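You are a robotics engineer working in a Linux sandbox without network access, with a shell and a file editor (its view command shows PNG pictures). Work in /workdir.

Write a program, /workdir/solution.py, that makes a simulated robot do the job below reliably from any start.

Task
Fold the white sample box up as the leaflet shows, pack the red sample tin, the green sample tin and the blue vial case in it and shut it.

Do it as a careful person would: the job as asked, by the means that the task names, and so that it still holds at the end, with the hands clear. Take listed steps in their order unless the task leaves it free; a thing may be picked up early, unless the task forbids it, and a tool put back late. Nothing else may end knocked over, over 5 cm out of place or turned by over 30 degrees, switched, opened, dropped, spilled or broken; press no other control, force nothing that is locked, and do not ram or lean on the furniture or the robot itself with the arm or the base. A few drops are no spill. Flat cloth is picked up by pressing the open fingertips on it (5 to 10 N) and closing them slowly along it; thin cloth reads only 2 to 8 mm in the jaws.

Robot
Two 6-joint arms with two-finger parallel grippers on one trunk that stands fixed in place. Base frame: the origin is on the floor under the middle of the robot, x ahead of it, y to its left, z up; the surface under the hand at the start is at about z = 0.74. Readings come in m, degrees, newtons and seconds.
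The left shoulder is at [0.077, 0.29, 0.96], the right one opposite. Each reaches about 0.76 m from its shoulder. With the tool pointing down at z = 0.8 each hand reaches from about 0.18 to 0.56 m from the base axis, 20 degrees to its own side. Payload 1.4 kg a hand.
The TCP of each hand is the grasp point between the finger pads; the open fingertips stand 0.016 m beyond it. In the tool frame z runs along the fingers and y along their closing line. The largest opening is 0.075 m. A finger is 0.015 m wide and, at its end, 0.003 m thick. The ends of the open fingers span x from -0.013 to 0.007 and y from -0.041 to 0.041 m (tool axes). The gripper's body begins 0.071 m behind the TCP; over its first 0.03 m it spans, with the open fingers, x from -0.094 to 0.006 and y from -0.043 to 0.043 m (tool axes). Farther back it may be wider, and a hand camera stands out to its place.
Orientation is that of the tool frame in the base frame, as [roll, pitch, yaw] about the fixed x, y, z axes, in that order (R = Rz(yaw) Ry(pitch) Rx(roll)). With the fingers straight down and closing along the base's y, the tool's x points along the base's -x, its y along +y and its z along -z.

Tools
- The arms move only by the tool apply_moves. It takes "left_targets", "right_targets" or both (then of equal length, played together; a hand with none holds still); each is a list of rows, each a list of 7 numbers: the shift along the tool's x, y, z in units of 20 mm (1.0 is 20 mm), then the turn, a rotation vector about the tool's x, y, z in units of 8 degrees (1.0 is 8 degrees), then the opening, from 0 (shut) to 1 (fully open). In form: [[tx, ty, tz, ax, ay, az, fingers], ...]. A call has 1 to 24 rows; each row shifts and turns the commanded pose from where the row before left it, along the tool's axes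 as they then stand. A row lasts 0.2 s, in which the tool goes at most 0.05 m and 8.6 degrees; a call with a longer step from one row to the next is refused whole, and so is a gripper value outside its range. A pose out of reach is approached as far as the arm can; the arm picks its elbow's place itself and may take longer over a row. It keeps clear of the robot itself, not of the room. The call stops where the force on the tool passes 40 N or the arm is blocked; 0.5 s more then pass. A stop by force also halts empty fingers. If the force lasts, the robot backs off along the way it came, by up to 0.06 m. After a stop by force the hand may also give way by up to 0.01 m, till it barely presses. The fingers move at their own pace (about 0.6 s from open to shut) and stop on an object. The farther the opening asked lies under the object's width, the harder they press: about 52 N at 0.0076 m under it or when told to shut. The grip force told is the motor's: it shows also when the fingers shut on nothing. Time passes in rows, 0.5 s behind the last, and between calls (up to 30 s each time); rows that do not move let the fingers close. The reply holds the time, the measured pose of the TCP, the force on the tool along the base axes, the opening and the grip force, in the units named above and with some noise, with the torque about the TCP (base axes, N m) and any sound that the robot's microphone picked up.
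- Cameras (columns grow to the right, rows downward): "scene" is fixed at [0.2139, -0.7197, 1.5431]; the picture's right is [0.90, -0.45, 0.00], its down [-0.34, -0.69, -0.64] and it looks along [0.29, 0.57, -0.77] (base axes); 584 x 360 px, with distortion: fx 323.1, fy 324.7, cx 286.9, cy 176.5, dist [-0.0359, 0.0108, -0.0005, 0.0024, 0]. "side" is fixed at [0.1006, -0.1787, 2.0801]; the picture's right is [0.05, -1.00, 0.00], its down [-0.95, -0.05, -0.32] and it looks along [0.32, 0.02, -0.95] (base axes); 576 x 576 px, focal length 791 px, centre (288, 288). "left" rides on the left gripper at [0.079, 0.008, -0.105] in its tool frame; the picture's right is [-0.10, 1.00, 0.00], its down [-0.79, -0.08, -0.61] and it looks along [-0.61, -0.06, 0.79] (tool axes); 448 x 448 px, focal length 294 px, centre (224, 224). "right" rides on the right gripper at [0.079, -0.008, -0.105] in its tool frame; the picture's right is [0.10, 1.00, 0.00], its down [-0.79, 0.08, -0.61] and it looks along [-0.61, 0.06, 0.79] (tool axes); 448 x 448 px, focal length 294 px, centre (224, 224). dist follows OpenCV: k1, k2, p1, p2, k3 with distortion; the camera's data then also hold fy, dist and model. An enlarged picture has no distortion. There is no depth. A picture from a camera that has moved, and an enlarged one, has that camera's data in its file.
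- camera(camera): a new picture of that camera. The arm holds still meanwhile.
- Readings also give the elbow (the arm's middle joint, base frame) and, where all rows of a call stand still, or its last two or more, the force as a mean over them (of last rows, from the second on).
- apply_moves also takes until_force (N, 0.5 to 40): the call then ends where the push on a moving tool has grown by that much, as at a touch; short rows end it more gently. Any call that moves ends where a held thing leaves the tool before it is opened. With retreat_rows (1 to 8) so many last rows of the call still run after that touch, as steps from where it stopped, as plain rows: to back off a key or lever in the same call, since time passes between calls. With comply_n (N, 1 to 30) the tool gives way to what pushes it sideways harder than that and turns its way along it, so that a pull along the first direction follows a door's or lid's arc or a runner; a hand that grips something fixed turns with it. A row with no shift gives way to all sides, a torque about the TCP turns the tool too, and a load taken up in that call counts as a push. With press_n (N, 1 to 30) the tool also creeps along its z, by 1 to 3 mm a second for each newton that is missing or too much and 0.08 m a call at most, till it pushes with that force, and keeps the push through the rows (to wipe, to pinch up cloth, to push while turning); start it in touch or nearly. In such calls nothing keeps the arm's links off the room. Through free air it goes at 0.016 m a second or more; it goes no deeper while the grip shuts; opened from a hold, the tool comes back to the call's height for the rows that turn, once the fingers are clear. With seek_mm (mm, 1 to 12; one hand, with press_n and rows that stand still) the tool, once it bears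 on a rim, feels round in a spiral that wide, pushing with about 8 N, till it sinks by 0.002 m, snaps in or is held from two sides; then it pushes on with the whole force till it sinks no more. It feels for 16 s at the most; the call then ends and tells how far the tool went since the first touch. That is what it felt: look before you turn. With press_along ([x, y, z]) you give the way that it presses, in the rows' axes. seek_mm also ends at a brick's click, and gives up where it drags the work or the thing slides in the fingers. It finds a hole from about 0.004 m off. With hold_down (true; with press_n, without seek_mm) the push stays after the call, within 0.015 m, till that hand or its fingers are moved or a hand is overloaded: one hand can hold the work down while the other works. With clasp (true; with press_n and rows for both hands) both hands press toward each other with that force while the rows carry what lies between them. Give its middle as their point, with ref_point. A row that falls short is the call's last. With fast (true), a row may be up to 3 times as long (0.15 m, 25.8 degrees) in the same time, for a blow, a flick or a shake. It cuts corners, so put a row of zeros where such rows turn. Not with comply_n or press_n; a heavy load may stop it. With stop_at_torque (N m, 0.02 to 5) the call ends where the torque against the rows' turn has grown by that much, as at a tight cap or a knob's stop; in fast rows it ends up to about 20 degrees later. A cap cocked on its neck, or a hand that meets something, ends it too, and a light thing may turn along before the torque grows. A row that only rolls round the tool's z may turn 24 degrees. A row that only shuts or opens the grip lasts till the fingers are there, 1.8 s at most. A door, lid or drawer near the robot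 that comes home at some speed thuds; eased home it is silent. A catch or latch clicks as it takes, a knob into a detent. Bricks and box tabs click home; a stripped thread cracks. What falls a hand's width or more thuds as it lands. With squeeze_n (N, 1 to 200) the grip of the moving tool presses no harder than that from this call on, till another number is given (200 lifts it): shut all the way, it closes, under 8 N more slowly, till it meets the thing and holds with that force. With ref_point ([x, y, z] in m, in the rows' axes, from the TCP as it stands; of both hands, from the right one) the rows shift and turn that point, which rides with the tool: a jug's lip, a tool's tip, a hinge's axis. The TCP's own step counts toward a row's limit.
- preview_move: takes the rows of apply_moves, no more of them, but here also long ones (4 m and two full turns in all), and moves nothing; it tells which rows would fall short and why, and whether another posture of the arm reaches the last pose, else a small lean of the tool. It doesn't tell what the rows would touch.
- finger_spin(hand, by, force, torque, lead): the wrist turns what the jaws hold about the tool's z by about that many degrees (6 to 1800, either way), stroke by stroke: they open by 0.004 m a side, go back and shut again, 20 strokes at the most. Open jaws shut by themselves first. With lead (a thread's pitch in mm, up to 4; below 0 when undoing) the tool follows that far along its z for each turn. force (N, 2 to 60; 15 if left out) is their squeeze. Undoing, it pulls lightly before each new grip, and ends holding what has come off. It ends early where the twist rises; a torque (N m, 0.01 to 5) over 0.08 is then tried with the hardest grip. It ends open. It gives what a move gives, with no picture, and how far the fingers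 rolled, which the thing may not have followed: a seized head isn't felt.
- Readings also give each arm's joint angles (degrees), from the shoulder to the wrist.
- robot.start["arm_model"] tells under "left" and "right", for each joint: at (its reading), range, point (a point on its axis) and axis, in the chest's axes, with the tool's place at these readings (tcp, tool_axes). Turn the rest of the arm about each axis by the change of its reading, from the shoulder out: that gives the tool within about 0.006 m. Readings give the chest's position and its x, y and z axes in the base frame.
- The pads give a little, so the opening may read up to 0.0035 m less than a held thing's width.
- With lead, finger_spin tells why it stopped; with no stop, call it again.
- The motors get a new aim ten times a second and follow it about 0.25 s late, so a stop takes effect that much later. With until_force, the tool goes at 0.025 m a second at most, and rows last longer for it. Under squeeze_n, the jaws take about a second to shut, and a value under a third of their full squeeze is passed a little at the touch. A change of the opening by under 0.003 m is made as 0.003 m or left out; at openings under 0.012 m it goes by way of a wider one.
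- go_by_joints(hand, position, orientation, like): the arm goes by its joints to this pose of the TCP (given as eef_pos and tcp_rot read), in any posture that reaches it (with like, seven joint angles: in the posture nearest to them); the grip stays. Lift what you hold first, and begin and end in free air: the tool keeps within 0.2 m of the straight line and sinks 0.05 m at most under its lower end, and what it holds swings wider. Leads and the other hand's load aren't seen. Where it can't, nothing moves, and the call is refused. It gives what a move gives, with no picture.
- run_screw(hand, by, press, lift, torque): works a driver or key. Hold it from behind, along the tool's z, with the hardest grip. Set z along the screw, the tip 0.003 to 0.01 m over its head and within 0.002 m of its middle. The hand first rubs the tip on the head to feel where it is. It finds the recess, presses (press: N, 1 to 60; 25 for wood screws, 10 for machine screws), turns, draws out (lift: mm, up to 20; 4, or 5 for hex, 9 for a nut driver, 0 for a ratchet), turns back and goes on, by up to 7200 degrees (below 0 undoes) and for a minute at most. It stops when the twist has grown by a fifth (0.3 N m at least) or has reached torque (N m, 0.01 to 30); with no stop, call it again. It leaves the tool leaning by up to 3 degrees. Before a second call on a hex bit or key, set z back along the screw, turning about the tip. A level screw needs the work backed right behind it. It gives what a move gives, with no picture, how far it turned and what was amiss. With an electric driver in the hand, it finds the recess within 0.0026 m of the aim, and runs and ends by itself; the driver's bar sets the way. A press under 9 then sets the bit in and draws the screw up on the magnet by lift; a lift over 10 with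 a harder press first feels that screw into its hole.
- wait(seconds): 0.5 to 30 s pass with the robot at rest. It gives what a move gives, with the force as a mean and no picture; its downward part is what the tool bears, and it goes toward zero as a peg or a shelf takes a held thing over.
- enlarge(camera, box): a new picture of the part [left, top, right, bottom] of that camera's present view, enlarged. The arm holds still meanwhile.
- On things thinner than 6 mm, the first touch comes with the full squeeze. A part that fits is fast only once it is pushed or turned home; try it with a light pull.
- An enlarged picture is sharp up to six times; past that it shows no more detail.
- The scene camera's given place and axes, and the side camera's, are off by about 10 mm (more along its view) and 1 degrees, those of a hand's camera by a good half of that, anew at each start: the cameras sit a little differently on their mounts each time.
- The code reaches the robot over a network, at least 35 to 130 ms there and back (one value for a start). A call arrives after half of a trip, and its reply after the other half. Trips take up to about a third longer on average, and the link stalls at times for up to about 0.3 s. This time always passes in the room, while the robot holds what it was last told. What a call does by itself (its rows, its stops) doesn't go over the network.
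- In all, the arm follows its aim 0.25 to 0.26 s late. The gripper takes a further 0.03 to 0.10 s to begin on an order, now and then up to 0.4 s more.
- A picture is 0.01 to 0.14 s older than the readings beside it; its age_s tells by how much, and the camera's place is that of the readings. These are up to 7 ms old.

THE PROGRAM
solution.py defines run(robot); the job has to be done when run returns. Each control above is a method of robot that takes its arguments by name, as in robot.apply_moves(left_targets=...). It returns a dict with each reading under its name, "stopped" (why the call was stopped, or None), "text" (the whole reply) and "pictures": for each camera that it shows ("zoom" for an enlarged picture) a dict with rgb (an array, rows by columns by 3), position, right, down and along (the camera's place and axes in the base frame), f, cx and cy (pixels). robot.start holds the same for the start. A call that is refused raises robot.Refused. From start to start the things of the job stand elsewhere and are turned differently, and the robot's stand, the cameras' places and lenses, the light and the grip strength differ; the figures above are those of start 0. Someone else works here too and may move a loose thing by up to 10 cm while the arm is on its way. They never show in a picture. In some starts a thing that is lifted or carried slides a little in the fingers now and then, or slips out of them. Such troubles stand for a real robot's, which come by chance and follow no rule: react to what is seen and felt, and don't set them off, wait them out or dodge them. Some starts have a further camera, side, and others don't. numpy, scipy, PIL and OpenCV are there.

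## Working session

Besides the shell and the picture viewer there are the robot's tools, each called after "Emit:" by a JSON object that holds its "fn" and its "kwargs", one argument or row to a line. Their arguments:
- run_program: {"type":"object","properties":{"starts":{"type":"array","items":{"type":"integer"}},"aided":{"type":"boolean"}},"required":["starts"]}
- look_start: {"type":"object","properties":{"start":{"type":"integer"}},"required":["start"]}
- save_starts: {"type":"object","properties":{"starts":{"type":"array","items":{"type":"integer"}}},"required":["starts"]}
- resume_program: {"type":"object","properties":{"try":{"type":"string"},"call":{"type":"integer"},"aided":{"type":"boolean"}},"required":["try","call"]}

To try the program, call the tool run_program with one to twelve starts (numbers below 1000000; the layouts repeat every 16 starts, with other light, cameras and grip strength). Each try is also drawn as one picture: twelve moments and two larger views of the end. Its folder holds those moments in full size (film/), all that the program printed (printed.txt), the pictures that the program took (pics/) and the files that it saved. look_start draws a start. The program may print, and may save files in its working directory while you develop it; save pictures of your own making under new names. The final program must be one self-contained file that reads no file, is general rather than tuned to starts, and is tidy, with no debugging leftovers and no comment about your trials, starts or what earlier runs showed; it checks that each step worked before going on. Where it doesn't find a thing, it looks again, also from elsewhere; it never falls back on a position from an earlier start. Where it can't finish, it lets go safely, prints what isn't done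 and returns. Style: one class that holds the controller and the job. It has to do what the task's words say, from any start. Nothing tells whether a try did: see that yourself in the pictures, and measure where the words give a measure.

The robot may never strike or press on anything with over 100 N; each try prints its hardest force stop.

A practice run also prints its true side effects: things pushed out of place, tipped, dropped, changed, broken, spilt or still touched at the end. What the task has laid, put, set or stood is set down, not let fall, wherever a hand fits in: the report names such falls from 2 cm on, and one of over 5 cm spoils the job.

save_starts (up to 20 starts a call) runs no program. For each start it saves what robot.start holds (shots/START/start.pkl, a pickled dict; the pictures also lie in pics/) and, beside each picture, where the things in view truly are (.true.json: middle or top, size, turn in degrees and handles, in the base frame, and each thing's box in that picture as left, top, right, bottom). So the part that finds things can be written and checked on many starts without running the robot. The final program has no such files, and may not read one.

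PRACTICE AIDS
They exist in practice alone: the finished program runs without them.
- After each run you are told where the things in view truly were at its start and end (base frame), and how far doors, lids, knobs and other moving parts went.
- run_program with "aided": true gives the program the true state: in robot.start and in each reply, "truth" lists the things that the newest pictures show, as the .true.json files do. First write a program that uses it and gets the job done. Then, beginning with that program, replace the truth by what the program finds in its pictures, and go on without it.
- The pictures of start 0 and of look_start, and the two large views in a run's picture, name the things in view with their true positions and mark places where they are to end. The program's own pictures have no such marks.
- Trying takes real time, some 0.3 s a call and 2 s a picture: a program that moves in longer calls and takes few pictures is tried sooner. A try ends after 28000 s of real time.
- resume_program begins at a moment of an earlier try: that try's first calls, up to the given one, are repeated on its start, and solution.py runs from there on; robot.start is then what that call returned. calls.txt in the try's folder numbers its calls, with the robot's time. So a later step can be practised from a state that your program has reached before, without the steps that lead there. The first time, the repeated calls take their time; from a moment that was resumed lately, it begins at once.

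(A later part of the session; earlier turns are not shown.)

```bash
cd /workdir; cat src/a_geom.py; cat src/c_ctl.py
```

```text
"""Folds the sample box, packs the two tins and the vial case in it and shuts it.

All work is planned in the box's frame, in millimetres and degrees: X across the box (away from
the robot), Y toward the front wall, Z up from the table. The arms' readings are several degrees
off, so each hand is calibrated on the way by fitting a model of the box to its camera's pictures.
"""
from contextlib import suppress
from functools import partial
from types import SimpleNamespace as Record

import cv2
import numpy as np
from scipy.ndimage import map_coordinates
from scipy.optimize import least_squares
from scipy.spatial.transform import Rotation

LEFT, RIGHT = 'left', 'right'
OTHER = {LEFT: RIGHT, RIGHT: LEFT}


def vec(*values):
    return np.array(values, float)


def rot(vector):
    """Matrix of a rotation vector in degrees."""
    return cv2.Rodrigues(np.radians(np.array(vector, float)))[0]


def rotvec(matrix):
    """Rotation vector of a matrix, in degrees."""
    return np.degrees(Rotation.from_matrix(matrix).as_rotvec())


def rx(angle):
    return rot((angle, 0, 0))


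def ry(angle):
    return rot((0, angle, 0))


def rz(angle):
    return rot((0, 0, angle))


def sin(angle):
    return np.sin(np.radians(angle))


def cos(angle):
    return np.cos(np.radians(angle))


def norm(vector):
    return float(np.linalg.norm(vector))


# ---------------------------------------------------------------- the arms

JOINTS = [0, 1, 3, 4, 5, 6]                     # the third of the seven readings is no joint
DEAD_BAND = vec(.33, 1.1, .75, .62, .65, .65)   # lag of each joint by friction, degrees
STIFFNESS = np.radians(vec(80, 80, 80, 10, 10, 10))  # of each joint's servo, N m a degree
TIP = vec(0, 0, 16)                             # the fingers' end, from the TCP
FULL_OPENING = 75.
DOWN = np.diag([-1., 1, -1])
UP = vec(0, 0, 1)


def tool(yaw=0, lean=0, toward=0):
    """Tool turned by yaw about the vertical, its fingers leant to point toward an azimuth."""
    return rz(toward) @ ry(-lean) @ rz(yaw - toward) @ DOWN


def push(x=0, y=0, z=0, at=(0, 0, 0)):
    """The load (N and N m) of a force that the hand exerts at an offset from the fingers' end."""
    return np.r_[x, y, z, np.cross(at, (x, y, z)) / 1000]


def landing(place, load):
    """Stations that bring the fingers down gently on a place and then build up a load."""
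    return [place + 8 * UP, place + 3 * UP, place, *((None, None, None, load * part) for part in (.06, .12, .2, 1))]


def make_chain(model, chest):
    axes = np.array(model['axis'])[JOINTS]
    return Record(at=np.array(model['at'])[JOINTS], range=np.array(model['range'])[JOINTS].T,
                  points=(np.array(model['point'])[JOINTS] + chest) * 1000,
                  axes=axes / np.linalg.norm(axes, axis=1)[:, None],
                  tcp=(np.array(model['tcp']) + chest) * 1000,
                  turn=Rotation.from_matrix(np.array(model['tool_axes']).T).as_matrix())


def forward(chain, q):
    """TCP, tool axes, Jacobian (mm and degrees per degree) and the joints' places."""
    turn, shift, points, axes = np.eye(3), np.zeros(3), np.zeros((6, 3)), np.zeros((6, 3))
    for i, angle in enumerate(q - chain.at):
        points[i], axes[i] = turn @ chain.points[i] + shift, turn @ chain.axes[i]
        turn = turn @ rot(chain.axes[i] * angle)
        shift = points[i] - turn @ chain.points[i]
    tcp = turn @ chain.tcp + shift
    return tcp, turn @ chain.turn, np.vstack([np.radians(np.cross(axes, tcp - points)).T, axes.T]), points


def inverse(chain, tcp, turn, q, slack=0):
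    """Joint angles near q for a pose, and by how many millimetres they miss it."""
    weight = vec(1, 1, 1, 3, 3, 3)
    for _ in range(40):
        place, axes, jacobian, _ = forward(chain, q)
        error = np.r_[tcp - place, rotvec(turn @ axes.T)] * weight
        if np.abs(error).max() < .01:
            break
        jacobian = jacobian * weight[:, None]
        step = np.linalg.solve(jacobian.T @ jacobian + .02 * np.eye(6), jacobian.T @ error)
        q = np.clip(q + step * min(1, 10 / np.abs(step).max()), chain.range[0] - slack, chain.range[1] + slack)
    return q, norm(error)


def gravity_torques(chain, q):
    """Rough weight torque on each joint (N m); the joints' flex and play follow it."""
    tcp, turn, jacobian, points = forward(chain, q)
    masses = [(1, 1.3, points[1:3].mean(0)), (2, 1., points[2:4].mean(0)), (3, .45, points[3:5].mean(0)),
              (4, .4, points[5]), (5, .6, tcp + turn @ vec(-40, 0, -90))]
    return np.array([sum(np.cross(place - points[j], vec(0, 0, -.00981 * mass)) @ jacobian[3:, j]
                         for link, mass, place in masses if link >= j) for j in range(6)])


# ---------------------------------------------------------------- the box

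CARD = 3.


def set_angle(peak):
    """The angle that a crease keeps after it was held at peak for some seconds."""
    return max(.62 * peak - 6, min(peak, 6))


def mirrored(half):
    return half + [(-x, y) for x, y in half[::-1]]


def make_panels():
    """Each panel of the flat blank: parent, hinge point, hinge axis, outline, the outline's creases."""
    panels = {
        'base': (None, (0, 0), (1, 0), mirrored([(86.5, -81.6), (86.5, 81.6)]), (0, 1, 2, 3)),
        'front': ('base', (0, 81.6), (1, 0), mirrored([(86.4, 81.6), (87.9, 86.5), (87.9, 130.6)]), (0, 2, 4, 5)),
        'top': ('front', (0, 130.6), (1, 0), mirrored([(83.5, 130.6), (83.5, 137.5)]), (1, 3)),
        'inner': ('top', (0, 137.5), (1, 0), mirrored([(83.5, 137.5), (80.6, 183.9), (65.1, 183.9), (63.1, 186.9),
                                                       (32.2, 186.9), (30, 183.9)]), (2, 4, 6, 8, 11)),
        'back': ('base', (0, -81.6), (-1, 0), mirrored([(86.3, -130.6), (86.3, -81.6)]), (1, 3)),
        'lid': ('back', (0, -130.6), (-1, 0), mirrored([(82.3, -283.2), (82.3, -130.6)]), (0, 1, 2, 3)),
        'flap': ('lid', (0, -283.2), (-1, 0), mirrored([(65, -323.3), (76.9, -283.2)]), (1,))}
    pairs = {
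        'side': ('base', (86.5, 0), (0, -1), [(86.5, -78.2), (135.8, -78.2), (135.8, 78.2), (86.5, 78.2)], (0, 2, 3)),
        'front ear': ('side', (0, 78.2), (1, 0),
                      [(90, 78.2), (133.7, 78.2), (133.7, 117.8), (123.5, 137.8), (90, 137.8)], (0,)),
        'back ear': ('side', (0, -78.2), (-1, 0),
                     [(90, -78.2), (90, -134.3), (123.4, -134.3), (133.7, -114.5), (133.7, -78.2)], (4,)),
        'wing': ('lid', (82.3, 0), (0, -1), [(82.3, -137.4), (82.3, -276.4), (122.9, -260.2), (122.9, -182),
                                             (114.7, -165.4), (106.6, -152.9), (97.3, -143.2), (89.6, -138.4)], (0,))}
    for name, (parent, hinge, axis, outline, creases) in pairs.items():
        for sign, which in ((1, 'far '), (-1, 'near ')):
            panels[which + name] = (which + parent if parent == 'side' else parent, (sign * hinge[0], hinge[1]),
                                    (axis[0], sign * axis[1]), [(sign * x, y) for x, y in outline], creases)
    return panels


PANELS = make_panels()
NAMES = list(PANELS)
SLOTS = [[(s * 29.6, 72.5), (s * 65.8, 72.5), (s * 65.8, 77), (s * 29.6, 77)] for s in (1, -1)]
HULLS = {name: cv2.convexHull(np.array(panel[3], np.float32))[:, 0].astype(float) for name, panel in PANELS.items()}


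# The panels that are lifted from the table: where on the crease, which way they lie from it, and how far.
CREASES = {'far side': ((86.5, -45), 0, 49.3), 'near side': ((-86.5, -35), 180, 49.3), 'inner': ((-5, 137.5), 90, 46.4),
           'far wing': ((82.3, -222), 0, 40.6), 'near wing': ((-82.3, -222), 180, 40.6), 'flap': ((0, -283.2), -90, 40.1)}


def panel_frames(folds):
    """For each panel the turn and shift that take its flat coordinates to the box's."""
    frames = {'base': (np.eye(3), np.zeros(3))}
    for name in NAMES[1:]:
        parent, hinge, axis = PANELS[name][:3]
        turn, shift = frames[parent]
        hinge, fold = vec(*hinge, CARD / 2), rot(vec(*axis, 0) * folds.get(name, 0))
        frames[name] = turn @ fold, shift + turn @ (hinge - fold @ hinge)
    return frames


def winding(outline):
    edges = np.roll(outline, -1, 0) - outline
    return edges, np.sign(np.sum(outline[:, 0] * edges[:, 1] - outline[:, 1] * edges[:, 0]))


def make_samples(gap=4.):
    """Points on the edges: panel, x, y, tangent, normal into the card, and the panel whose fold makes it an edge."""
    corners = {('top', 1): 'inner', ('top', 3): 'top', ('lid', 0): 'far wing', ('lid', 2): 'near wing', ('lid', 3): 'flap'}
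    samples = []
    for k, name in enumerate(NAMES):
        loops = [(*PANELS[name][3:], 1)] + [(slot, (), -1) for slot in SLOTS if name == 'base']
        for outline, creases, sense in loops:
            outline = np.array(outline, float)
            edges, sign = winding(outline)
            for i, edge in enumerate(edges):
                count, along, fold = max(1, round(norm(edge) / gap)), edge / norm(edge), corners.get((name, i))
                inward = along[::-1] * (-1, 1) * sign * sense
                first = outline[i] - inward * CARD / 2 * bool(fold)
                samples += [(k, *(first + edge * (j + .5) / count), *along, *inward, NAMES.index(fold or 'base'))
                            for j in range(count) if fold or i not in creases]
    return np.array(samples)


SAMPLES = make_samples()


def inside(hull, points):
    edges, sign = winding(hull)
    offsets = points[:, None] - hull
    return (sign * (edges[:, 0] * offsets[..., 1] - edges[:, 1] * offsets[..., 0]) > 0).all(1)


# ---------------------------------------------------------------- the controller and the job

# Each arm's error in the joints, true less read, as five terms a joint: zero offset, flex, drag by friction,
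# play, and a rest that fades with the posture. The estimate holds the box's x, y, z and yaw before them.
ERROR_MEAN = np.r_[np.zeros(12), np.full(6, -.12), np.zeros(12)]
ERROR_SPREAD = np.r_[1.5, 2.5, 3, 3, 2.5, 2, .01, .08, .2, .8, .7, .1, np.full(6, .07),
                     .01, .01, .01, .3, .5, .7, .2, .15, .2, .3, .35, .3]
USUAL_TORQUES = vec(0, 10.5, 4.8, .3, 0, 0)
SEARCH = [vec(x, y) for x in range(-100, 101, 25) for y in range(-100, 101, 25) if np.hypot(x, y) < 115]
MOST_STRAIN = 85.   # a command much farther from the hand than this counts as a blocked arm

PARKED = {LEFT: vec(310, 300, 900), RIGHT: vec(330, -330, 900)}
BEHIND_LID = vec(0, -280, 100)
SHOULDER = vec(77, 290)     # the left one, from above
# From where the left camera seeks the items (base frame), and the row in which they wait while the box is folded.
VANTAGES = [vec(300, 130, 960), vec(390, 30, 950), vec(400, 240, 950), vec(250, 260, 950), vec(330, -80, 970)]
WAITING_ROW = 250
FREE_DEPTH = 592    # the leaflet stands beyond this x
# The room that the flat blank and the fingers at its edges take up.
ROOM = np.array(mirrored([(90, -345), (180, -260), (180, 0), (150, 20), (150, 150), (100, 205)]), np.float32)
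# Where the left hand holds the card down, how it is turned, and its force.
ON_BASE, ON_LID = ((0, 60), tool(0, 30, -70), 17), ((0, -150), tool(0, 32, -75), 23)
# How each lifted panel is swept: at which spot of its crease, with what turn of the tool, how far the fingers' end
# stays from the card, the lean that the tool adds, the fold to reach, the force added for the ears, the fold to keep.
SWEEPS = {name: Record(spot=spot, turn=turn, offset=offset, lean=lean, peak=peak, extra=extra, least=least, holder=holder)
          for name, spot, turn, offset, lean, peak, extra, least, holder in (
              ('near side', (-86.5, -35), tool(80, 3, 0), 4, 0, 154, 9, 85, ON_BASE),
              ('far side', (86.5, -45), tool(0, 18, 50), 8, 20, 155, 9, 85, ON_BASE),
              ('near wing', (-82.3, -215), tool(80, 20, 45), 2.5, 0, 161, 0, 93, ON_LID),
              ('far wing', (82.3, -205), tool(0, 18, 50), 8, 20, 160, 0, 93, ON_LID),
              ('flap', (0, -283.2), tool(0, 10, 90), 3, 0, 116, 0, 58, ON_LID))}


class Unfinished(Exception):
    """The job can't go on."""


class Mishap(Exception):
    """A step went wrong; it may be tried again."""


class BoxJob:
    def __init__(self, robot):
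        self.robot, self.state, self.cameras = robot, robot.start, list(robot.start['pictures'])
        self.mean = np.r_[0, 0, TABLE, 0, ERROR_MEAN, ERROR_MEAN]
        self.cov = np.diag(np.r_[15, 15, 3, 2, ERROR_SPREAD, ERROR_SPREAD] ** 2)
        self.folds = {name: 0. for name in NAMES[1:]}
        self.arms, self.items, self.edge, self.held = {}, {}, None, None
        for k, hand in enumerate((LEFT, RIGHT)):
            chain = make_chain(robot.start['arm_model'][hand], vec(*robot.start['chest position']))
            self.arms[hand] = Record(chain=chain, terms=slice(4 + 30 * k, 34 + 30 * k), drag=np.zeros(6),
                                     seen_at=chain.at, mount=None, eye=None, opening=FULL_OPENING, holds=None)
            self.find_mount(hand, make_view(robot.start['pictures'][hand]))
            self.resync(hand)

    # ------------------------------------------------------------ readings

    def call(self, control, **arguments):
        reply = getattr(self.robot, control)(**arguments)
        if 'left_eef_pos' in reply:
            self.state = reply
        return reply

    def read_pose(self, hand):
        return (vec(*self.state[hand + '_eef_pos']) * 1000,
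                Rotation.from_euler('xyz', self.state[hand + '_tcp_rot'], degrees=True).as_matrix())

    def width(self, hand):
        return self.state[hand + '_width'] * 1000

    def grip(self, hand):
        return self.state[hand + '_grip_force']

    def read_joints(self, hand):
        return inverse(self.arms[hand].chain, *self.read_pose(hand), vec(*self.state[hand + '_joint angles'])[JOINTS], 5)[0]

    def error_terms(self, arm, q):
        """The matrix that takes an arm's part of the estimate to its joints' errors at the angles q."""
        torques = gravity_torques(arm.chain, q)
        terms = np.ones(6), torques - USUAL_TORQUES, arm.drag, np.tanh(torques / .05), np.full(6, self.likeness(arm, q))
        return np.hstack([np.diag(term) for term in terms])

    @staticmethod
    def likeness(arm, q):
        return np.exp(-norm((q - arm.seen_at) * (1, 1, 1, 1, 1, .4)) / 60)

    def box_frame(self, mean=None):
        mean = self.mean if mean is None else mean
        return mean[:3], rz(mean[3])

    def to_box(self, place, turn):
        origin, axes = self.box_frame()
        return (place - origin) @ axes, axes.T @ turn

    def to_base(self, place, turn):
        origin, axes = self.box_frame()
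        return origin + axes @ place, axes @ turn

    def true_pose(self, hand, q=None):
        """Where the fingers' end is taken to be, in the base frame."""
        arm = self.arms[hand]
        q = self.read_joints(hand) if q is None else q
        tcp, turn = forward(arm.chain, q + self.error_terms(arm, q) @ self.mean[arm.terms])[:2]
        return tcp + turn @ TIP, turn

    def tip(self, hand):
        """Where the fingers' end is taken to be, in the box's frame."""
        return self.to_box(*self.true_pose(hand))

    def lag(self, hand):
        """From where the fingers' end is to where it was sent."""
        return self.aim(hand)[0] - self.tip(hand)[0]

    # ------------------------------------------------------------ motion

    def resync(self, hand):
        """Takes the measured pose as the commanded one, as the robot does after a stop."""
        arm = self.arms[hand]
        arm.command, arm.q = self.read_pose(hand), self.read_joints(hand)
        arm.drag, arm.strain, arm.trim, arm.load = np.zeros(6), np.zeros(6), np.zeros(6), push()

    def take_over(self, hand):
        """Sets the robot's commanded pose to a known one: that which the hand has now, in free air."""
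        self.resync(hand)
        self.call('go_by_joints', hand=hand, position=self.state[hand + '_eef_pos'],
                  orientation=self.state[hand + '_tcp_rot'], like=self.state[hand + '_joint angles'])

    def aim(self, hand):
        """The pose that the hand was last sent to, in the box's frame, its opening and its load."""
        arm = self.arms[hand]
        return (*self.to_box(*self.true_pose(hand, arm.q)), arm.opening, arm.load)

    def command_for(self, arm, place, turn, load):
        """The pose to command so that the fingers' end truly comes to a pose in the box's frame and exerts a load."""
        place, turn = self.to_base(place, turn)
        error = self.error_terms(arm, arm.q) @ self.mean[arm.terms]
        q, miss = inverse(arm.chain, place - turn @ TIP, turn, arm.q + error, 16)
        excess = q - np.clip(q, arm.chain.range[0] + error + 1, arm.chain.range[1] + error - 1)
        if miss > 3 or np.abs(excess).max() > 8:
            raise Mishap('a pose is out of reach')
        for _ in range(3 * excess.any()):   # at a joint's limit the tool's turn gives way, not its place
            tcp, turn, jacobian, _ = forward(arm.chain, q - excess)
            q[:3] += np.linalg.lstsq(jacobian[:3, :3], place - turn @ TIP - tcp, rcond=.05)[0]
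        q = q - excess
        force, torque = load.reshape(2, 3) @ self.box_frame()[1].T
        jacobian = forward(arm.chain, q)[2]
        strain = (np.degrees(jacobian[:3]).T @ force / 1000
                  + jacobian[3:].T @ (torque + np.cross(turn @ TIP, force) / 1000)) / STIFFNESS
        strain *= MOST_STRAIN / max(norm(jacobian[:3] @ strain), MOST_STRAIN)
        q = q - self.error_terms(arm, q - error) @ self.mean[arm.terms]
        change = q - arm.q + .1 * (strain - arm.strain)
        arm.load, arm.strain = load, strain
        arm.drag, arm.q = np.clip(arm.drag + np.sign(change) * np.maximum(np.abs(change) - .02, 0) / .08, -1, 1), q
        return forward(arm.chain, np.clip(q + strain + DEAD_BAND * arm.drag + arm.trim, *arm.chain.range))[:2]

    def leeway(self, hand, *stations):
        """By how many degrees the joints stay within their ranges at the worst of these stations."""
        arm, least = self.arms[hand], np.inf
        for station in stations:
            place, turn = self.to_base(*station[:2])
            q, miss = inverse(arm.chain, place - turn @ TIP, turn, arm.chain.at, 30)
            q = q - self.error_terms(arm, q) @ self.mean[arm.terms]
            least = min(least, (q - arm.chain.range[0]).min(), (arm.chain.range[1] - q).min(), q[2] / 2 - 14, 40 - 40 * miss)
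        return least

    def move(self, paths, step=25, swing=6, rest=0, mend=None, **options):
        """Takes each hand through its stations (place, turn, opening, load; None keeps one); both pass theirs together.

        With mend, that share of the joints' present lag is added to the commands; without it, such additions fade.
        """
        before = {hand: Record(**vars(arm)) for hand, arm in self.arms.items()}
        for hand in paths:
            arm = self.arms[hand]
            arm.trim = arm.trim + (mend or 0) * np.clip(arm.q - self.read_joints(hand), -5, 5)
        try:
            rows = self.plan(paths, step, swing, rest, .6 if mend is None else 1)
        except Mishap:
            for hand, arm in before.items():
                vars(self.arms[hand]).update(vars(arm))
            raise
        heard = ''
        for first in range(0, len(next(iter(rows.values()))), 24):
            reply = self.call('apply_moves', **{hand + '_targets': rows[hand][first:first + 24] for hand in rows}, **options)
            trouble = reply['stopped'] or next((f'{key}: {reply[key]}' for key in reply if 'out of reach' in key), None)
            if trouble:
                for hand in rows:
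                    self.resync(hand)
                raise Mishap(f'a move was cut short ({trouble})')
            heard += reply['text']
        return heard

    def plan(self, paths, step, swing, rest, fading):
        last = {hand: self.aim(hand) for hand in paths}
        rows = {hand: [] for hand in paths}
        for k in range(max(map(len, paths.values()))):
            legs = {}
            for hand, path in paths.items():
                station = path[k] if k < len(path) else ()
                station = (*(station if isinstance(station, tuple) else (station,)), None, None, None, None)
                goal = [old if new is None else new for old, new in zip(last[hand], station)]
                legs[hand], last[hand] = (last[hand], goal, rotvec(last[hand][1].T @ goal[1])), goal
            count = max(int(max(.1, norm(goal[0] - start[0]) / step, norm(turn) / swing, norm(goal[3][:3] - start[3][:3]) / 5) - .02) + 1
                        for start, goal, turn in legs.values())
            for part in np.arange(1, count + 1) / count:
                for hand in paths:
                    self.arms[hand].trim = self.arms[hand].trim * fading
                poses = {hand: self.command_for(self.arms[hand], start[0] + (goal[0] - start[0]) * part,
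                                                start[1] @ rot(turn * part), start[3] + (goal[3] - start[3]) * part)
                         for hand, (start, goal, turn) in legs.items()}
                self.add_rows(rows, poses, {hand: last[hand][2] for hand in paths})
        for _ in range(rest):
            self.add_rows(rows, {hand: self.arms[hand].command for hand in paths}, {hand: last[hand][2] for hand in paths})
        return rows

    def add_rows(self, rows, poses, openings):
        """Appends to each hand's rows as many as the longest way to these commanded poses needs."""
        ways = {hand: (place - self.arms[hand].command[0], rotvec(self.arms[hand].command[1].T @ turn))
                for hand, (place, turn) in poses.items()}
        count = max(int(max(norm(shift) / 49, norm(turn) / 8.5)) + 1 for shift, turn in ways.values())
        for hand, (shift, turn) in ways.items():
            arm = self.arms[hand]
            for k in range(count):
                axes = arm.command[1] @ rot(turn * k / count)
                rows[hand].append([*(shift @ axes / count / 20).tolist(), *(turn / count / 8).tolist(),
                                   float(np.clip(openings[hand] / FULL_OPENING, 0, 1))])
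            arm.command, arm.opening = poses[hand], openings[hand]

    def clench(self, hand, opening, squeeze=200):
        """Moves the fingers alone and waits till they are there."""
        self.arms[hand].opening = opening
        self.call('apply_moves', **{hand + '_targets': [[0.] * 6 + [opening / FULL_OPENING]]}, squeeze_n=squeeze)

    def travel(self, goals, height=85, rest=1):
        """Takes hands to (place, turn, opening) by way of a height at which they pass over the box."""
        paths = {}
        for hand, (place, turn, opening) in goals.items():
            start = self.aim(hand)[0]
            paths[hand] = [(vec(*start[:2], max(start[2], height)), None, None, push()),
                           (vec(*place[:2], max(place[2] + 15, height)), turn, opening), vec(*place) + 15 * UP,
                           vec(*place) + 6 * UP, vec(*place)]
        self.move(paths, step=35, swing=8.3, rest=rest)

    # ------------------------------------------------------------ calibration

    def loosen_box(self, shift, turn):
        """Tells the estimate that the box may have moved by about so much."""
        self.cov[:4, :4] += np.diag(vec(shift, shift, 0, turn) ** 2)

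    def find_mount(self, hand, view):
        """Notes where the hand's camera is said to sit and, once both open fingertips show, where it truly sits."""
        arm = self.arms[hand]
        if arm.mount is None:
            tcp, turn = self.read_pose(hand)
            arm.mount = Record(eye=(view.eye - tcp) @ turn, turn=turn.T @ view.turn)
        if arm.eye is None and self.state[hand + '_width'] > .07:
            arm.eye = find_eye(view, arm.mount, self.state[hand + '_width'] * 1000)

    def snap(self, hand):
        """A picture of a hand's camera, and the joint angles that the readings gave for it."""
        arm = self.arms[hand]
        view = make_view(self.call('camera', camera=hand)['pictures'][hand])
        self.find_mount(hand, view)
        if arm.eye is None:
            raise Mishap('the camera does not make out its fingertips')
        turn = view.turn @ arm.mount.turn.T
        return view, inverse(arm.chain, view.eye - turn @ arm.mount.eye, turn, self.read_joints(hand), 5)[0]

    def camera_pose(self, hand, q):
        """The axes and the eye of a hand's camera in the base frame."""
        arm = self.arms[hand]
        place, turn = self.true_pose(hand, q)
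        return turn @ arm.mount.turn, place + turn @ (arm.eye - TIP)

    def look(self, hand, loose=None, guesses=({},)):
        """Fits the box to a hand's picture, and so mends the estimate and the loose folds (name: spread).

        The fit sets out from each of the guesses, which are folds that differ from those believed.
        Where it explains the picture badly, the box is sought all round in case it has been moved.
        """
        arm, loose = self.arms[hand], loose or {}
        view, q = self.snap(hand)
        if self.folds['front'] > 60:    # the inside of the box is now as dark as the grippers
            view.dark &= own_shape(view, arm.eye, arm.mount.turn, self.width(hand))
        rest, kept = np.arange(arm.terms.stop - 6, arm.terms.stop), self.likeness(arm, q) * .9
        self.mean[rest] *= kept
        self.cov[rest] *= kept
        self.cov[:, rest] *= kept
        self.cov[rest, rest] += (1 - kept ** 2) * ERROR_SPREAD[-6:] ** 2
        arm.seen_at = q
        fit = self.fit_box(arm, view, q, self.cov, loose, guesses)
        if len(fit.fitting) < max(25, 1.5 * len(fit.missing)):
            wide = self.cov + np.diag(np.r_[60, 60, 0, 10, np.zeros(60)] ** 2)
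            wide = self.fit_box(arm, view, q, wide, loose, guesses[:1], SEARCH)
            fit = wide if wide.score > max(fit.score, 20) + 30 else fit
        fit.view, fit.q, fit.good = view, q, len(fit.fitting) > max(25, .6 * len(fit.missing))
        if fit.good:
            self.folds, self.mean, self.cov = fit.folds, fit.mean, fit.new_cov
        return fit

    def fit_box(self, arm, view, q, cov, loose, guesses, shifts=None):
        """The best fit from these guesses and shifts of the box, with the estimate that follows from it."""
        terms = self.error_terms(arm, q)
        tcp, turn, jacobian, _ = forward(arm.chain, q + terms @ self.mean[arm.terms])
        # How the tool's pose about its TCP, as seen from the box, changes with the estimate.
        effect = np.zeros((6, len(self.mean)))
        effect[:, arm.terms], effect[:3, :3] = jacobian @ terms, -np.eye(3)
        effect[:, 3] = -np.r_[np.radians(np.cross(UP, tcp - self.mean[:3])), UP]
        spread = effect @ cov @ effect.T + np.diag(vec(.3, .3, .3, .1, .1, .1) ** 2)
        root = np.linalg.cholesky(spread)

        def model(folds, x):
            change = root @ x[:6]
            axes = rot(change[3:]) @ turn
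            eye, camera = self.to_box(tcp + change[:3] + axes @ arm.eye, axes @ arm.mount.turn)
            return {**folds, **{name: folds[name] + loose[name] * v for name, v in zip(loose, x[6:])}}, camera, eye

        if shifts is None:
            doubt = (2.5 * np.sqrt(np.trace(spread[:3, :3])) + 5 * np.sqrt(np.trace(spread[3:, 3:]))
                     + 2 * max(loose.values(), default=0))
            reaches = [reach for reach in (70, 50, 30, 20, 14, 8) if reach < doubt + 10]
            starts = [(reaches[k:], np.zeros(6)) for k in range(min(3, len(reaches)))]
        else:
            starts = [((40, 28, 18, 10), np.linalg.solve(root, effect[:, :2] @ shift)) for shift in shifts]
        fit, best = None, -np.inf
        for guess in guesses:
            for reaches, x in starts:
                trial = fit_edges(view, partial(model, {**self.folds, **guess}), (*reaches, 5, 3, 3), np.r_[x, np.zeros(len(loose))])
                if trial.score - 3 * (guess is not guesses[0]) > best:
                    fit, best = trial, trial.score - 3 * (guess is not guesses[0])
        gain = cov @ effect.T @ np.linalg.inv(root).T
        fit.mean, fit.new_cov = self.mean + gain @ fit.x[:6], cov - gain @ (np.eye(6) - fit.cov[:6, :6]) @ gain.T
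        return fit

    def approach(self, hand, place, turn, opening, loose=None, guesses=({},), height=85):
        """Takes a hand to a place above the box and looks, till it is there by what it sees."""
        for _ in range(3):
            self.travel({hand: (place, turn, opening)}, height)
            fit = self.look(hand, loose, guesses)
            if not fit.good:
                raise Mishap('the box is not where it was')
            if norm(self.tip(hand)[0] - place) < 18:
                return fit
            height = place[2]
        raise Mishap('the hand does not get to its place')

    def gauge(self, hand, name, lowest=0, **loose):
        """Measures a fold that is believed to have been made, allowing for any angle down to the lowest."""
        believed = self.folds[name]
        fit = self.look(hand, {name: 5, **loose}, [{name: fold} for fold in (*np.arange(believed, lowest + 8, -20), lowest)])
        if not fit.good:
            raise Mishap('the box is not where it was')
        return self.folds[name]
```

```bash
cd /workdir; cat src/d_fold.py src/e_lid.py
```

```text
    # ------------------------------------------------------------ holding and moving the blank

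    def hold(self, hand, spot, turn, force=17):
        """Has a hand's shut fingers press the card down at spot, unless they do so already."""
        if self.arms[hand].holds != spot:
            self.park(OTHER[hand])
            self.lift_off(hand)
            self.approach(hand, vec(*spot, 65), turn, 0)
            self.move({hand: [vec(*spot, 25), *landing(vec(*spot, CARD + 1), push(z=-force))]}, step=15)
            self.arms[hand].holds = spot

    def lift_off(self, hand):
        """Takes a hand's load off and raises it above the box's walls."""
        place = self.aim(hand)[0]
        self.arms[hand].holds = None
        if place[2] < 65:
            self.move({hand: [(None, None, None, push()), vec(*place[:2], 72)]}, step=35, rest=1)

    def park(self, hand):
        """Takes a hand out of the other's way."""
        place, turn = self.to_box(PARKED[hand], DOWN)
        self.lift_off(hand)
        if norm(self.aim(hand)[0] - place) > 25:
            self.move({hand: [(self.aim(hand)[0] + 30 * UP, None, None, push()), (place, turn, FULL_OPENING)]}, step=40, swing=8.3)

    def slide(self, goal):
        """Slides the box toward goal (x, y in the base frame) under the right hand's open fingertips, which slip a little."""
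        traction = .7
        for stroke in range(5):
            if norm(goal - self.mean[:2]) < 11:
                return True
            self.park(LEFT)
            turn, shift = tool(-self.mean[3]), vec(*(goal - self.mean[:2]), 0) @ self.box_frame()[1]
            for spot in (vec(0, -20, CARD), vec(-30, -30, CARD), vec(-50, -35, CARD), vec(0, -180, CARD)):
                if self.leeway(RIGHT, (spot, turn), (spot + shift / traction, turn)) > 4:
                    break
            if stroke == 0:
                self.approach(RIGHT, spot + 65 * UP, turn, FULL_OPENING)
            start, shift = self.mean[:2].copy(), vec(*(goal - self.mean[:2]), 0) @ self.box_frame()[1]
            along = shift / norm(shift)
            self.move({RIGHT: [spot + 65 * UP, spot + 25 * UP, *landing(spot, push(z=-14))]}, step=18)
            landed = self.tip(RIGHT)[0]
            self.move({RIGHT: [(None, None, None, push(*(6 * along[:2]), -14)), spot + shift / traction + 4 * along]}, step=14, rest=1)
            moved = self.tip(RIGHT)[0] - landed
            self.trace(RIGHT, 'slid')
            self.move({RIGHT: [(landed * UP + (landed + moved) * (1 - UP), None, None, push(z=-8))]})
            self.lift_off(RIGHT)
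            self.mean[:2] += traction * (self.box_frame()[1] @ moved)[:2]
            self.loosen_box(4 + .15 * norm(shift), 2 + .03 * norm(shift))
            if not self.look(RIGHT).good:
                break
            traction = np.clip(norm(self.mean[:2] - start) / max(norm(moved), 1), .55, 1)
        return norm(goal - self.mean[:2]) < 11

    def carry(self, side, goal):
        """Takes the box by a raised side wall and slides it to goal (x, y, yaw in the base frame)."""
        start = self.mean[[0, 1, 3]]
        if norm(goal[:2] - start[:2]) < 10 and abs(goal[2] - start[2]) < 4:
            return True
        self.park(LEFT)
        out, place, turn = rz(CREASES[side][1])[:, 0], vec(*CREASES[side][0], 22), tool(90) @ ry(-12)
        self.approach(RIGHT, place + 6 * out + 50 * UP, turn, 60, {side: 4})
        self.move({RIGHT: [place + 6 * out, (place + 2 * out, None, 25), (place, None, 0)]}, step=12, rest=4, squeeze_n=45)
        self.trace(RIGHT, 'gripped')
        if self.width(RIGHT) > .8:
            start = self.mean[[0, 1, 3]]
            poses = np.linspace(start, goal, int(max(norm(goal[:2] - start[:2]) / 15, abs(goal[2] - start[2]) / 3)) + 2)[1:]
            self.loosen_box(5, 2)
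            self.move({RIGHT: [self.to_box(vec(x, y, self.mean[2]) + rz(yaw) @ (place + 2 * UP), rz(yaw) @ turn)
                               for x, y, yaw in poses]}, rest=2)
            self.mean[[0, 1, 3]] = goal
        self.move({RIGHT: [(place + 3 * out, None, 20), (place + 8 * out, None, 50), (), place + 8 * out + 60 * UP]},
                  rest=1, squeeze_n=200)
        self.gauge(RIGHT, side, 60)
        return norm(goal[:2] - self.mean[:2]) < 16 and abs(goal[2] - self.mean[3]) < 6

    # ------------------------------------------------------------ folding

    def pinch(self, name):
        """Lifts a flat panel's edge well off the table with one hand.

        One pad is closed against the panel's edge while the other fingertip, pressed on the card, slides
        just over the crease. The hand then rolls about the crease and takes the panel along.
        """
        if self.folds[name] > 14:
            return True
        hand = LEFT if name == 'inner' else RIGHT
        spot, outward, length = CREASES[name]
        out, hinge, span = rz(outward)[:, 0], vec(*spot, CARD), length - 5

        def station(inset, lean, width, opening=None, force=19, share=1., inward=0):
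            along = out * cos(lean) + UP * sin(lean)
            return (hinge - inset * out + along * width / 2, tool((outward + 90) % 180, lean, outward) @ ry(-skew),
                    opening or width, push(*(-force * UP - inward * along), at=-along * width / 2 * share))

        for roll, skew in ((54, 0), (54, 8), (50, 8), (50, 16), (46, 16), (46, 24), (42, 24), (38, 24)):
            if self.leeway(hand, station(10, -3, length + 15), station(-3, roll, span)) > 4:
                break
        self.park(OTHER[hand])
        for tilt in (-2, -.5, -3.5):
            down = station(10, tilt, length + 15, share=.2)
            self.approach(hand, down[0] + 55 * UP, down[1], FULL_OPENING, {name: 3}, height=85 if tilt == -2 else 55)
            self.move({hand: [(down[0] + 25 * UP, *down[1:3]), *landing(down[0], down[3])]}, step=15)
            self.move({hand: [station(min(10, width - length + 2), tilt, width, share=.2)
                              for width in np.linspace(length + 15, span, 6)[1:]]}, rest=1)
            self.move({hand: [station(-3, tilt, span, span + 4, share=.7)]}, rest=1)
            self.move({hand: [station(-3, tilt, span, span - 8, share=.7, inward=4)]}, rest=4, squeeze_n=10)
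            self.trace(hand, f'bite {name} {roll} {skew} {tilt}')
            lean = 0
            if self.width(hand) > length - 7.5 and self.grip(hand) > 4:
                lean = roll
                self.move({hand: [station(-3, part, span, span - 8, inward=4) for part in np.linspace(tilt, roll, 25)[1:]]})
                self.call('wait', seconds=1.5)
                self.trace(hand, 'roll')
            held = lean and self.grip(hand) > 3.5
            self.move({hand: [station(-5, lean, span + 8, FULL_OPENING, 10), station(-5, lean, FULL_OPENING, force=10),
                              station(-5, lean / 2, FULL_OPENING, force=0), (down[0] + 60 * UP, down[1])]},
                      step=35, swing=8, rest=1, squeeze_n=200)
            self.loosen_box(4, 1)
            self.folds[name] = set_angle(roll) - 2 if held else min(lean, 10)
            if self.gauge(hand, name) > (14 if held else 18):
                return True
        return False

    def sweep(self, name):
        """Pushes a lifted panel far over with the right hand's shut fingers, sets the crease and eases it back."""
        way, (_, outward, length) = SWEEPS[name], CREASES[name]
        if self.folds[name] >= way.least:
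            return True
        if not self.pinch(name):
            return False
        self.hold(LEFT, *way.holder)
        out, hinge = rz(outward)[:, 0], vec(*way.spot, CARD / 2)

        def station(fold, share=1):
            along, normal = out * cos(fold) + UP * sin(fold), out * sin(fold) - UP * cos(fold)
            force = (np.interp(fold, (60, 90, 163), (2.5, 4.5, 7.5)) + way.extra * np.clip((fold - 135) / 20, 0, 1.3)) * share
            force *= np.clip((fold - angle) / max(10, angle - 20), 0, 1)
            if fold < 90:
                depth = min(np.interp(fold, (65, 90), (15, 10)), max(length * sin(fold) * .47, 6))
                return hinge + length * along + CARD / 2 * normal - depth * UP + way.offset * out, way.turn, 0, push(*(-force * out))
            return (hinge + (length - 10) * along + (CARD / 2 + way.offset * sin(fold)) * normal,
                    rot(np.cross(UP, out) * np.interp(fold, (90, 135), (0, way.lean))) @ way.turn, 0, push(*(-force * normal)))

        angle = self.folds[name]
        self.approach(RIGHT, station(angle)[0] + 22 * out + 55 * UP, way.turn, 0, {name: 4})
        angle = self.folds[name]
        start, peak = station(angle)[0], min(way.peak + 5 * (angle > way.least - 12), 166)
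        self.move({RIGHT: [start + 22 * out + 20 * UP, start + 18 * out + 11 * UP, start + 15 * out + 7 * UP]}, step=12, rest=1)
        self.trace(RIGHT, 'high')
        self.move({RIGHT: [start + 12 * out + 4 * UP, start + 8 * out + 2 * UP, start + 4 * out + UP]}, step=12, rest=1, mend=.6)
        self.trace(RIGHT, 'low')
        legs = np.r_[angle, np.linspace(angle + 10, peak, int((peak - angle) / 22) + 2)]
        for first, last in zip(legs, legs[1:]):
            self.move({RIGHT: [station(fold) for fold in np.linspace(first, last, 4)[1:]]}, step=8, mend=.6)
            self.trace(RIGHT, f'leg {last:.0f}')
            if norm(self.lag(RIGHT)) > 22:
                peak = max(first, angle)
                break
        else:
            self.move({RIGHT: [()]}, rest=19, mend=.6)
            self.trace(RIGHT, 'peak')
        back = max(set_angle(peak) - 20, 10)
        self.move({RIGHT: [*(station(fold, 0) for fold in np.linspace(peak, back, 7)), station(back)[0] + 8 * out + 50 * UP]},
                  step=15, rest=1)
        self.loosen_box(3, 1.5)
        self.folds[name] = max(set_angle(peak) + 3, angle)
        ears = [ear for ear in NAMES if PANELS[ear][0] == name]
        self.folds.update({ear: min(self.folds[ear], -30) for ear in ears if self.folds[ear] < 20 and peak > 145})
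        return self.gauge(RIGHT, name, min(angle, 20), **dict.fromkeys(ears, 8)) >= way.least

    def fold_ear(self, which, end):
        """Takes an ear by its faces and turns it in about its crease, while the side wall stays upright."""
        side, ear = which + ' side', f'{which} {end} ear'
        across, along = 1 if which == 'far' else -1, 1 if end == 'front' else -1
        hand, peak, least = (LEFT, 154, 83) if end == 'front' else (RIGHT, 160, 88)
        if self.folds[ear] >= least:
            return True
        peak += 5 * (self.folds[ear] > least - 12)
        self.hold(OTHER[hand], *(((0, -30), tool(0, 30, 70)) if hand == LEFT else ON_BASE))

        def spot(fold, radius=38):
            return vec(across * (86.5 - radius * sin(fold)), along * (78.2 + radius * cos(fold)), 31)

        def station(fold, opening):
            return spot(fold), tool(across * along * (fold - 90)) @ ry(-14 * (across > 0) * fold / peak), opening

        def beside():
            """Where the open jaws come down round the ear."""
            if self.folds[ear] > first:
                return spot(self.folds[ear])
            inward = spot(first + 1) - spot(first - 1)
            return spot(self.folds[ear], 40) + 8 * inward / norm(inward)

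        first = next((fold for fold in (0, 8, 16) if self.leeway(hand, station(fold, 0)) > 4), 24)
        self.approach(hand, beside() + 50 * UP, station(max(first, self.folds[ear]), 0)[1], 54, {side: 3, ear: 8})
        around, first = beside(), max(first, self.folds[ear])
        self.move({hand: [(around + 25 * UP, station(first, 0)[1]), around + 8 * UP, around]}, step=12, rest=1)
        self.move({hand: [((around + spot(first)) / 2, None, 30), station(first, 12)]}, step=8, rest=1)
        self.clench(hand, 0, 18)
        self.trace(hand, 'ear held')
        if self.width(hand) > 1.8:
            self.move({hand: [station(fold, 0) for fold in np.linspace(first, peak, 18)[1:]]}, swing=8)
            self.call('wait', seconds=4)
            self.trace(hand, 'ear peak')
            self.move({hand: [station(fold, 0) for fold in np.linspace(peak, set_angle(peak) + 3, 8)[1:]]}, swing=8)
            self.folds[ear] = set_angle(peak)
        place = self.aim(hand)[0]
        self.move({hand: [(None, None, 25), (), place + 30 * UP, (place + 60 * UP, None, 50)]}, rest=1, squeeze_n=200)
        self.loosen_box(2, 1)
        return self.gauge(hand, ear, -30, **{side: 2}) >= least

    def roll_front(self):
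        """Raises the front wall by its inner wall, rolls that over the ears and presses the tabs home."""
        across, turn = -58, tool(0, 26, 180)

        def station(front, top, inner, depth, opening, force):
            """One fingertip on the inner wall's outer face, the other that opening farther forward."""
            frame, total = panel_frames({'front': front, 'top': top, 'inner': inner})['inner'], front + top + inner
            if total < 90:
                place, along = frame[0] @ vec(across, 185, 0) + frame[1] + vec(0, 3.5, -depth), vec(0, -1, 0)
            else:
                place, along = frame[0] @ vec(across, 183.9 - depth, 0) + frame[1], vec(0, -sin(total), cos(total))
                place = place + vec(0, np.interp(total, (150, 210), (3, 0)), 0)
            opening = opening if opening > 0 else 83.1 - opening - place[1]
            return place + (0, opening / 2, 0), turn, opening, push(*(force * along))

        self.hold(RIGHT, (-40, -10), tool(0, 30, 80))
        self.approach(LEFT, vec(across, 198, 70), turn, 0, {'inner': 4})
        lifted = self.folds['inner']
        grip = np.clip(46.4 * sin(lifted) / 2, 6, 10)
        path = [station(97 * part, 13 * min(1, 3 * part), lifted + (58 - lifted) * part, np.interp(part, (.2, .5), (grip, 10)),
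                        np.interp(part, (.15, .75), (.1, 58)), 3) for part in np.linspace(0, 1, 17)]
        start = path[0][0]
        self.move({LEFT: [start + (0, 20, 16), start + (0, 16, 8), start + (0, 11, 3), start + (0, 5, 1)]}, step=12, rest=1, squeeze_n=200)
        self.trace(LEFT, 'low')
        self.move({LEFT: path}, step=10)
        self.trace(LEFT, 'over')
        self.move({LEFT: [station(front, 13, inner, 9, -gap, force) for front, inner, gap, force in (
            (96, 70, 14, 4), (96, 80, 12, 4), (96, 90, 10, 5), (94, 100, 8, 6), (94, 110, 6, 7), (94, 120, 4, 7))]}, step=8, rest=1)
        self.trace(LEFT, 'down')
        self.move({LEFT: [(vec(across, 73, 24), turn, 22, push(z=-5))]}, rest=1)
        heard = self.move({LEFT: [(vec(across, 78, 24), turn, 0, push(z=-3))]}, rest=4)
        self.trace(LEFT, 'squeezed')
        heard += self.move({LEFT: [(None, None, 13)]}, rest=3)
        # The gripper's body now lies over the middle of the ridge and presses it down.
        for height, force in ((20, 6), (16, 12), (14, 18), (12, 24), (12, 24), (11, 26), (10, 28)):
            heard += self.move({LEFT: [(vec(across, 76, height), turn, 13, push(z=-force, at=(110, 0, 35)))]}, step=6, rest=2)
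            if force > 20:
                heard += self.move({LEFT: [(None, None, 0)]}, rest=4) + self.move({LEFT: [(None, None, 13)]}, rest=3)
            self.trace(LEFT, 'pressed')
            if heard.count('click') >= 2:
                break
        self.move({LEFT: [(None, None, 30, push())]}, rest=2)
        self.move({LEFT: [self.aim(LEFT)[0] + 60 * UP]})
        self.loosen_box(3, 1.5)
        if heard.count('click') < 2:
            return False
        self.folds.update(dict.fromkeys(('front', 'top', 'inner', 'far side', 'near side', 'far front ear', 'near front ear'), 89.5))
        return True

    # ------------------------------------------------------------ the lid

    @staticmethod
    def on_lid(name, distance, back, lid, flap=0):
        """A point on the outer face of the lid or its flap, that far from the crease, and the face's inward normal."""
        turn, shift = panel_frames({'back': back, 'lid': lid, 'flap': flap})[name]
        return turn @ vec(0, PANELS[name][1][1] - distance, 0) + shift, turn[:, 2]

    def lift_lid(self, peak=57):
        """Takes the upright flap by its faces and lifts the lid and the back wall about the base's crease."""
        def station(back, opening, force=0, distance=19):
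            fold = min(flap, 112 - back)
            place, inward = self.on_lid('flap', distance, back, 0, fold)
            return place + CARD / 2 * inward, tool(0, 90 - fold - back, 90), opening, push(*(force * rx(-back) @ vec(0, -3, 1)))

        if self.folds['back'] + self.folds['lid'] > 11:
            return True
        self.hold(LEFT, (0, 5), tool(0, 30, -70))
        flap = self.folds['flap']
        self.approach(RIGHT, *station(0, 40, distance=75)[:3], {'flap': 3})
        flap = self.folds['flap']
        self.move({RIGHT: [station(0, 40, distance=30), station(0, 40), station(0, 14)]}, step=12, rest=1)
        self.clench(RIGHT, 0, 20)
        self.trace(RIGHT, 'flap held')
        rest = 0
        if self.width(RIGHT) > 1.8:
            rest = set_angle(peak) + 2
            self.move({RIGHT: [station(back, 0, 1) for back in np.linspace(0, peak, 13)[1:]]}, rest=8)
            self.trace(RIGHT, 'lifted')
            self.move({RIGHT: [station(back, 0) for back in np.linspace(peak, rest, 6)[1:]]})
        self.move({RIGHT: [station(rest, 30), (), station(rest, 30, distance=80)]}, rest=1, squeeze_n=200)
        self.folds['back'] = max(rest - 12, 0)
        return self.gauge(RIGHT, 'back', 0, lid=2, flap=3) + self.folds['lid'] > 11

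    def raise_lid(self):
        """Pushes the lifted lid over the upright from behind, sets both its creases and eases it back."""
        def station(angle, force=0, gap=0):
            place, inward = self.on_lid('lid', 130, min(angle, 90), max(angle - 90, 0))
            return place - (3 + gap + 20 * sin(max(53 - angle, 0))) * inward, tool(0, 50, 90), 0, push(*(force * inward))

        if not self.lift_lid():
            return False
        self.hold(LEFT, (0, 5), tool(0, 30, -70))
        rest = self.folds['back'] + self.folds['lid']
        start = station(rest, gap=12)
        self.travel({RIGHT: (start[0] + (0, -60, 30), *start[1:3])}, height=130 + rest)
        self.move({RIGHT: [start[0] + (0, -35, 5), start, *(station(angle, .8) for angle in np.linspace(rest, 120, 18))]})
        self.call('wait', seconds=4)
        self.trace(RIGHT, 'peak')
        self.move({RIGHT: [*(station(angle) for angle in np.linspace(114, 48, 10)), station(48)[0] + (0, -50, 0),
                           (BEHIND_LID, tool(0, 45, 90), FULL_OPENING)]}, rest=1)
        self.folds.update(back=43, lid=12)
        self.lift_off(LEFT)
        self.travel({LEFT: (vec(0, 20, 150), tool(0, 35, -90), FULL_OPENING)})
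        return self.gauge(LEFT, 'back', 0, lid=4) > 32

    def swing_lid(self):
        """The right hand's open jaws bring the lid over till one fingertip is on it and the other behind the back wall."""
        def jaws(back, lid, force, gap=0):
            place, inward = self.on_lid('lid', 57, back, lid)
            return (place - gap * inward - FULL_OPENING / 2 * vec(0, cos(45), sin(45)), tool(0, 45, 90), FULL_OPENING,
                    push(*(force * inward)))

        def stop(force, gap=0):
            return vec(0, 85 + gap, 28), tool(0, 45, -90), 0, push(y=-force)

        self.approach(LEFT, stop(0, 15)[0] + 60 * UP, *stop(0)[1:3], {'back': 5, 'lid': 4})
        back, lid = self.folds['back'], self.folds['lid']
        start = jaws(back, lid, 0, 24)
        self.move({RIGHT: [(vec(0, *self.aim(RIGHT)[0][1:]), *start[1:3])]})
        self.move({LEFT: [stop(0, 15), stop(0, 5), stop(0)], RIGHT: [start[0] + (0, -40, 15), start[0] + (0, -15, 0), start]}, rest=1)
        self.trace(RIGHT, 'behind')
        for way in ([(fold, lid, 1.5) for fold in np.linspace(back, 90, 8)], [(90, fold, 2) for fold in np.linspace(lid, 62, 8)]):
            stations = [jaws(*pose) for pose in way]
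            self.move({RIGHT: stations, LEFT: [stop(station[3][1] / 2) for station in stations]}, step=10, rest=1)
            self.trace(RIGHT, 'over')
        self.move({RIGHT: [self.aim(RIGHT)[0] + (0, 4, 0)]}, rest=1)
        self.folds.update({'back': 90, 'lid': 60, 'far back ear': 91, 'near back ear': 91})
        self.move({LEFT: [stop(0, 30), vec(0, 125, 135)]}, rest=1)
        self.loosen_box(4, 1.5)
        fit = self.look(LEFT, {'lid': 5, 'flap': 4}, [{'lid': fold} for fold in (60, 48, 72, 36)])
        return fit.good and 42 < self.folds['lid'] < 72

    def tuck_flap(self):
        """The left hand takes the lid's front corner between its fingertips, bends the flap in and leads it into the box."""
        rest, lid = self.folds['flap'], self.folds['lid']
        backing = self.aim(RIGHT)[3]

        def corner(fold, flap, gap=0):
            upper, down = self.on_lid('lid', 122, 90, fold)
            lower, inward = self.on_lid('flap', 24, 90, fold, flap)
            span = lower - upper - gap / 2 * inward
            return (upper + span / 2 - gap * down, tool(0, max(np.degrees(np.arctan2(-span[2], span[1])), -6), -90), norm(span),
                    push(*(.11 * max(flap - rest, 0) * inward + (gap == 0) * down)))

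        first, middle = corner(lid, rest, 16), max(lid, 65)
        self.move({LEFT: [self.aim(LEFT)[0] + 30 * UP, (first[0] + (0, 10, 20), *first[1:3]), first, corner(lid, rest, 7)]},
                  step=15, rest=1)
        self.trace(LEFT, 'near')
        for way in ([(lid, rest), ((lid + middle) / 2, rest + 5), (middle, rest + 10)],
                    [(middle, flap) for flap in np.linspace(rest + 15, 110, 5)],
                    [(fold, 110) for fold in (70, 73, 76)], [(78, 110), (80, 107), (82, 102)]):
            stations = [corner(*pose) for pose in way]
            self.move({LEFT: stations, RIGHT: [(None, None, None, backing + push(y=-station[3][1])) for station in stations]},
                      step=8, rest=1)
            self.trace(LEFT, 'tuck')
        upper = self.on_lid('lid', 122, 90, 82)[0]
        self.move({LEFT: [(upper + (0, 18, 0), tool(0), 36, push(z=-1))], RIGHT: [(None, None, None, backing)]}, rest=1)
        self.trace(LEFT, 'above')
        # One fingertip comes to rest on the front wall's ridge, so the other leaves the lid flush with it.
        self.move({LEFT: [(vec(0, 58, height), tool(0), 36, push(z=-force)) for height, force in ((66, 1), (59, 2), (53, 3), (51, 6))]},
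                  step=8, rest=1)
        self.trace(LEFT, 'pressed')
        self.move({RIGHT: [(self.aim(RIGHT)[0] + (0, -60, 30), None, None, push()), BEHIND_LID]})
        self.call('wait', seconds=3)
        self.trace(LEFT, 'pressed')
        self.move({LEFT: [(None, None, None, push()), vec(0, 70, 90), (vec(0, 125, 135), tool(0, 45, -90), 0)]})

    def shut_lid(self):
        """Shuts the lid with its wings and flap inside, and sees that it stays so."""
        before = {name: self.folds[name] for name in ('back', 'lid', 'flap')}
        if self.swing_lid():
            self.tuck_flap()
        else:
            self.move({RIGHT: [(self.aim(RIGHT)[0] + (0, -60, 0), None, None, push()), BEHIND_LID]})
        self.call('wait', seconds=3)
        self.loosen_box(5, 2)
        self.folds.update(back=88, lid=92, flap=86)
        sprung = [{'back': 86, 'lid': 80}, {'back': 85, 'lid': 66, 'flap': before['flap']}, {**before, 'back': 75, 'lid': 52},
                  {**before, 'back': 56, 'lid': 45}, {**before, 'back': 52, 'lid': 28}]
        fit = self.look(LEFT, {'back': 3, 'lid': 3}, [{}, *sprung])
        if not fit.good:
            raise Mishap('the lid cannot be made out')
        return self.folds['back'] > 80 and self.folds['back'] + self.folds['lid'] > 174
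```

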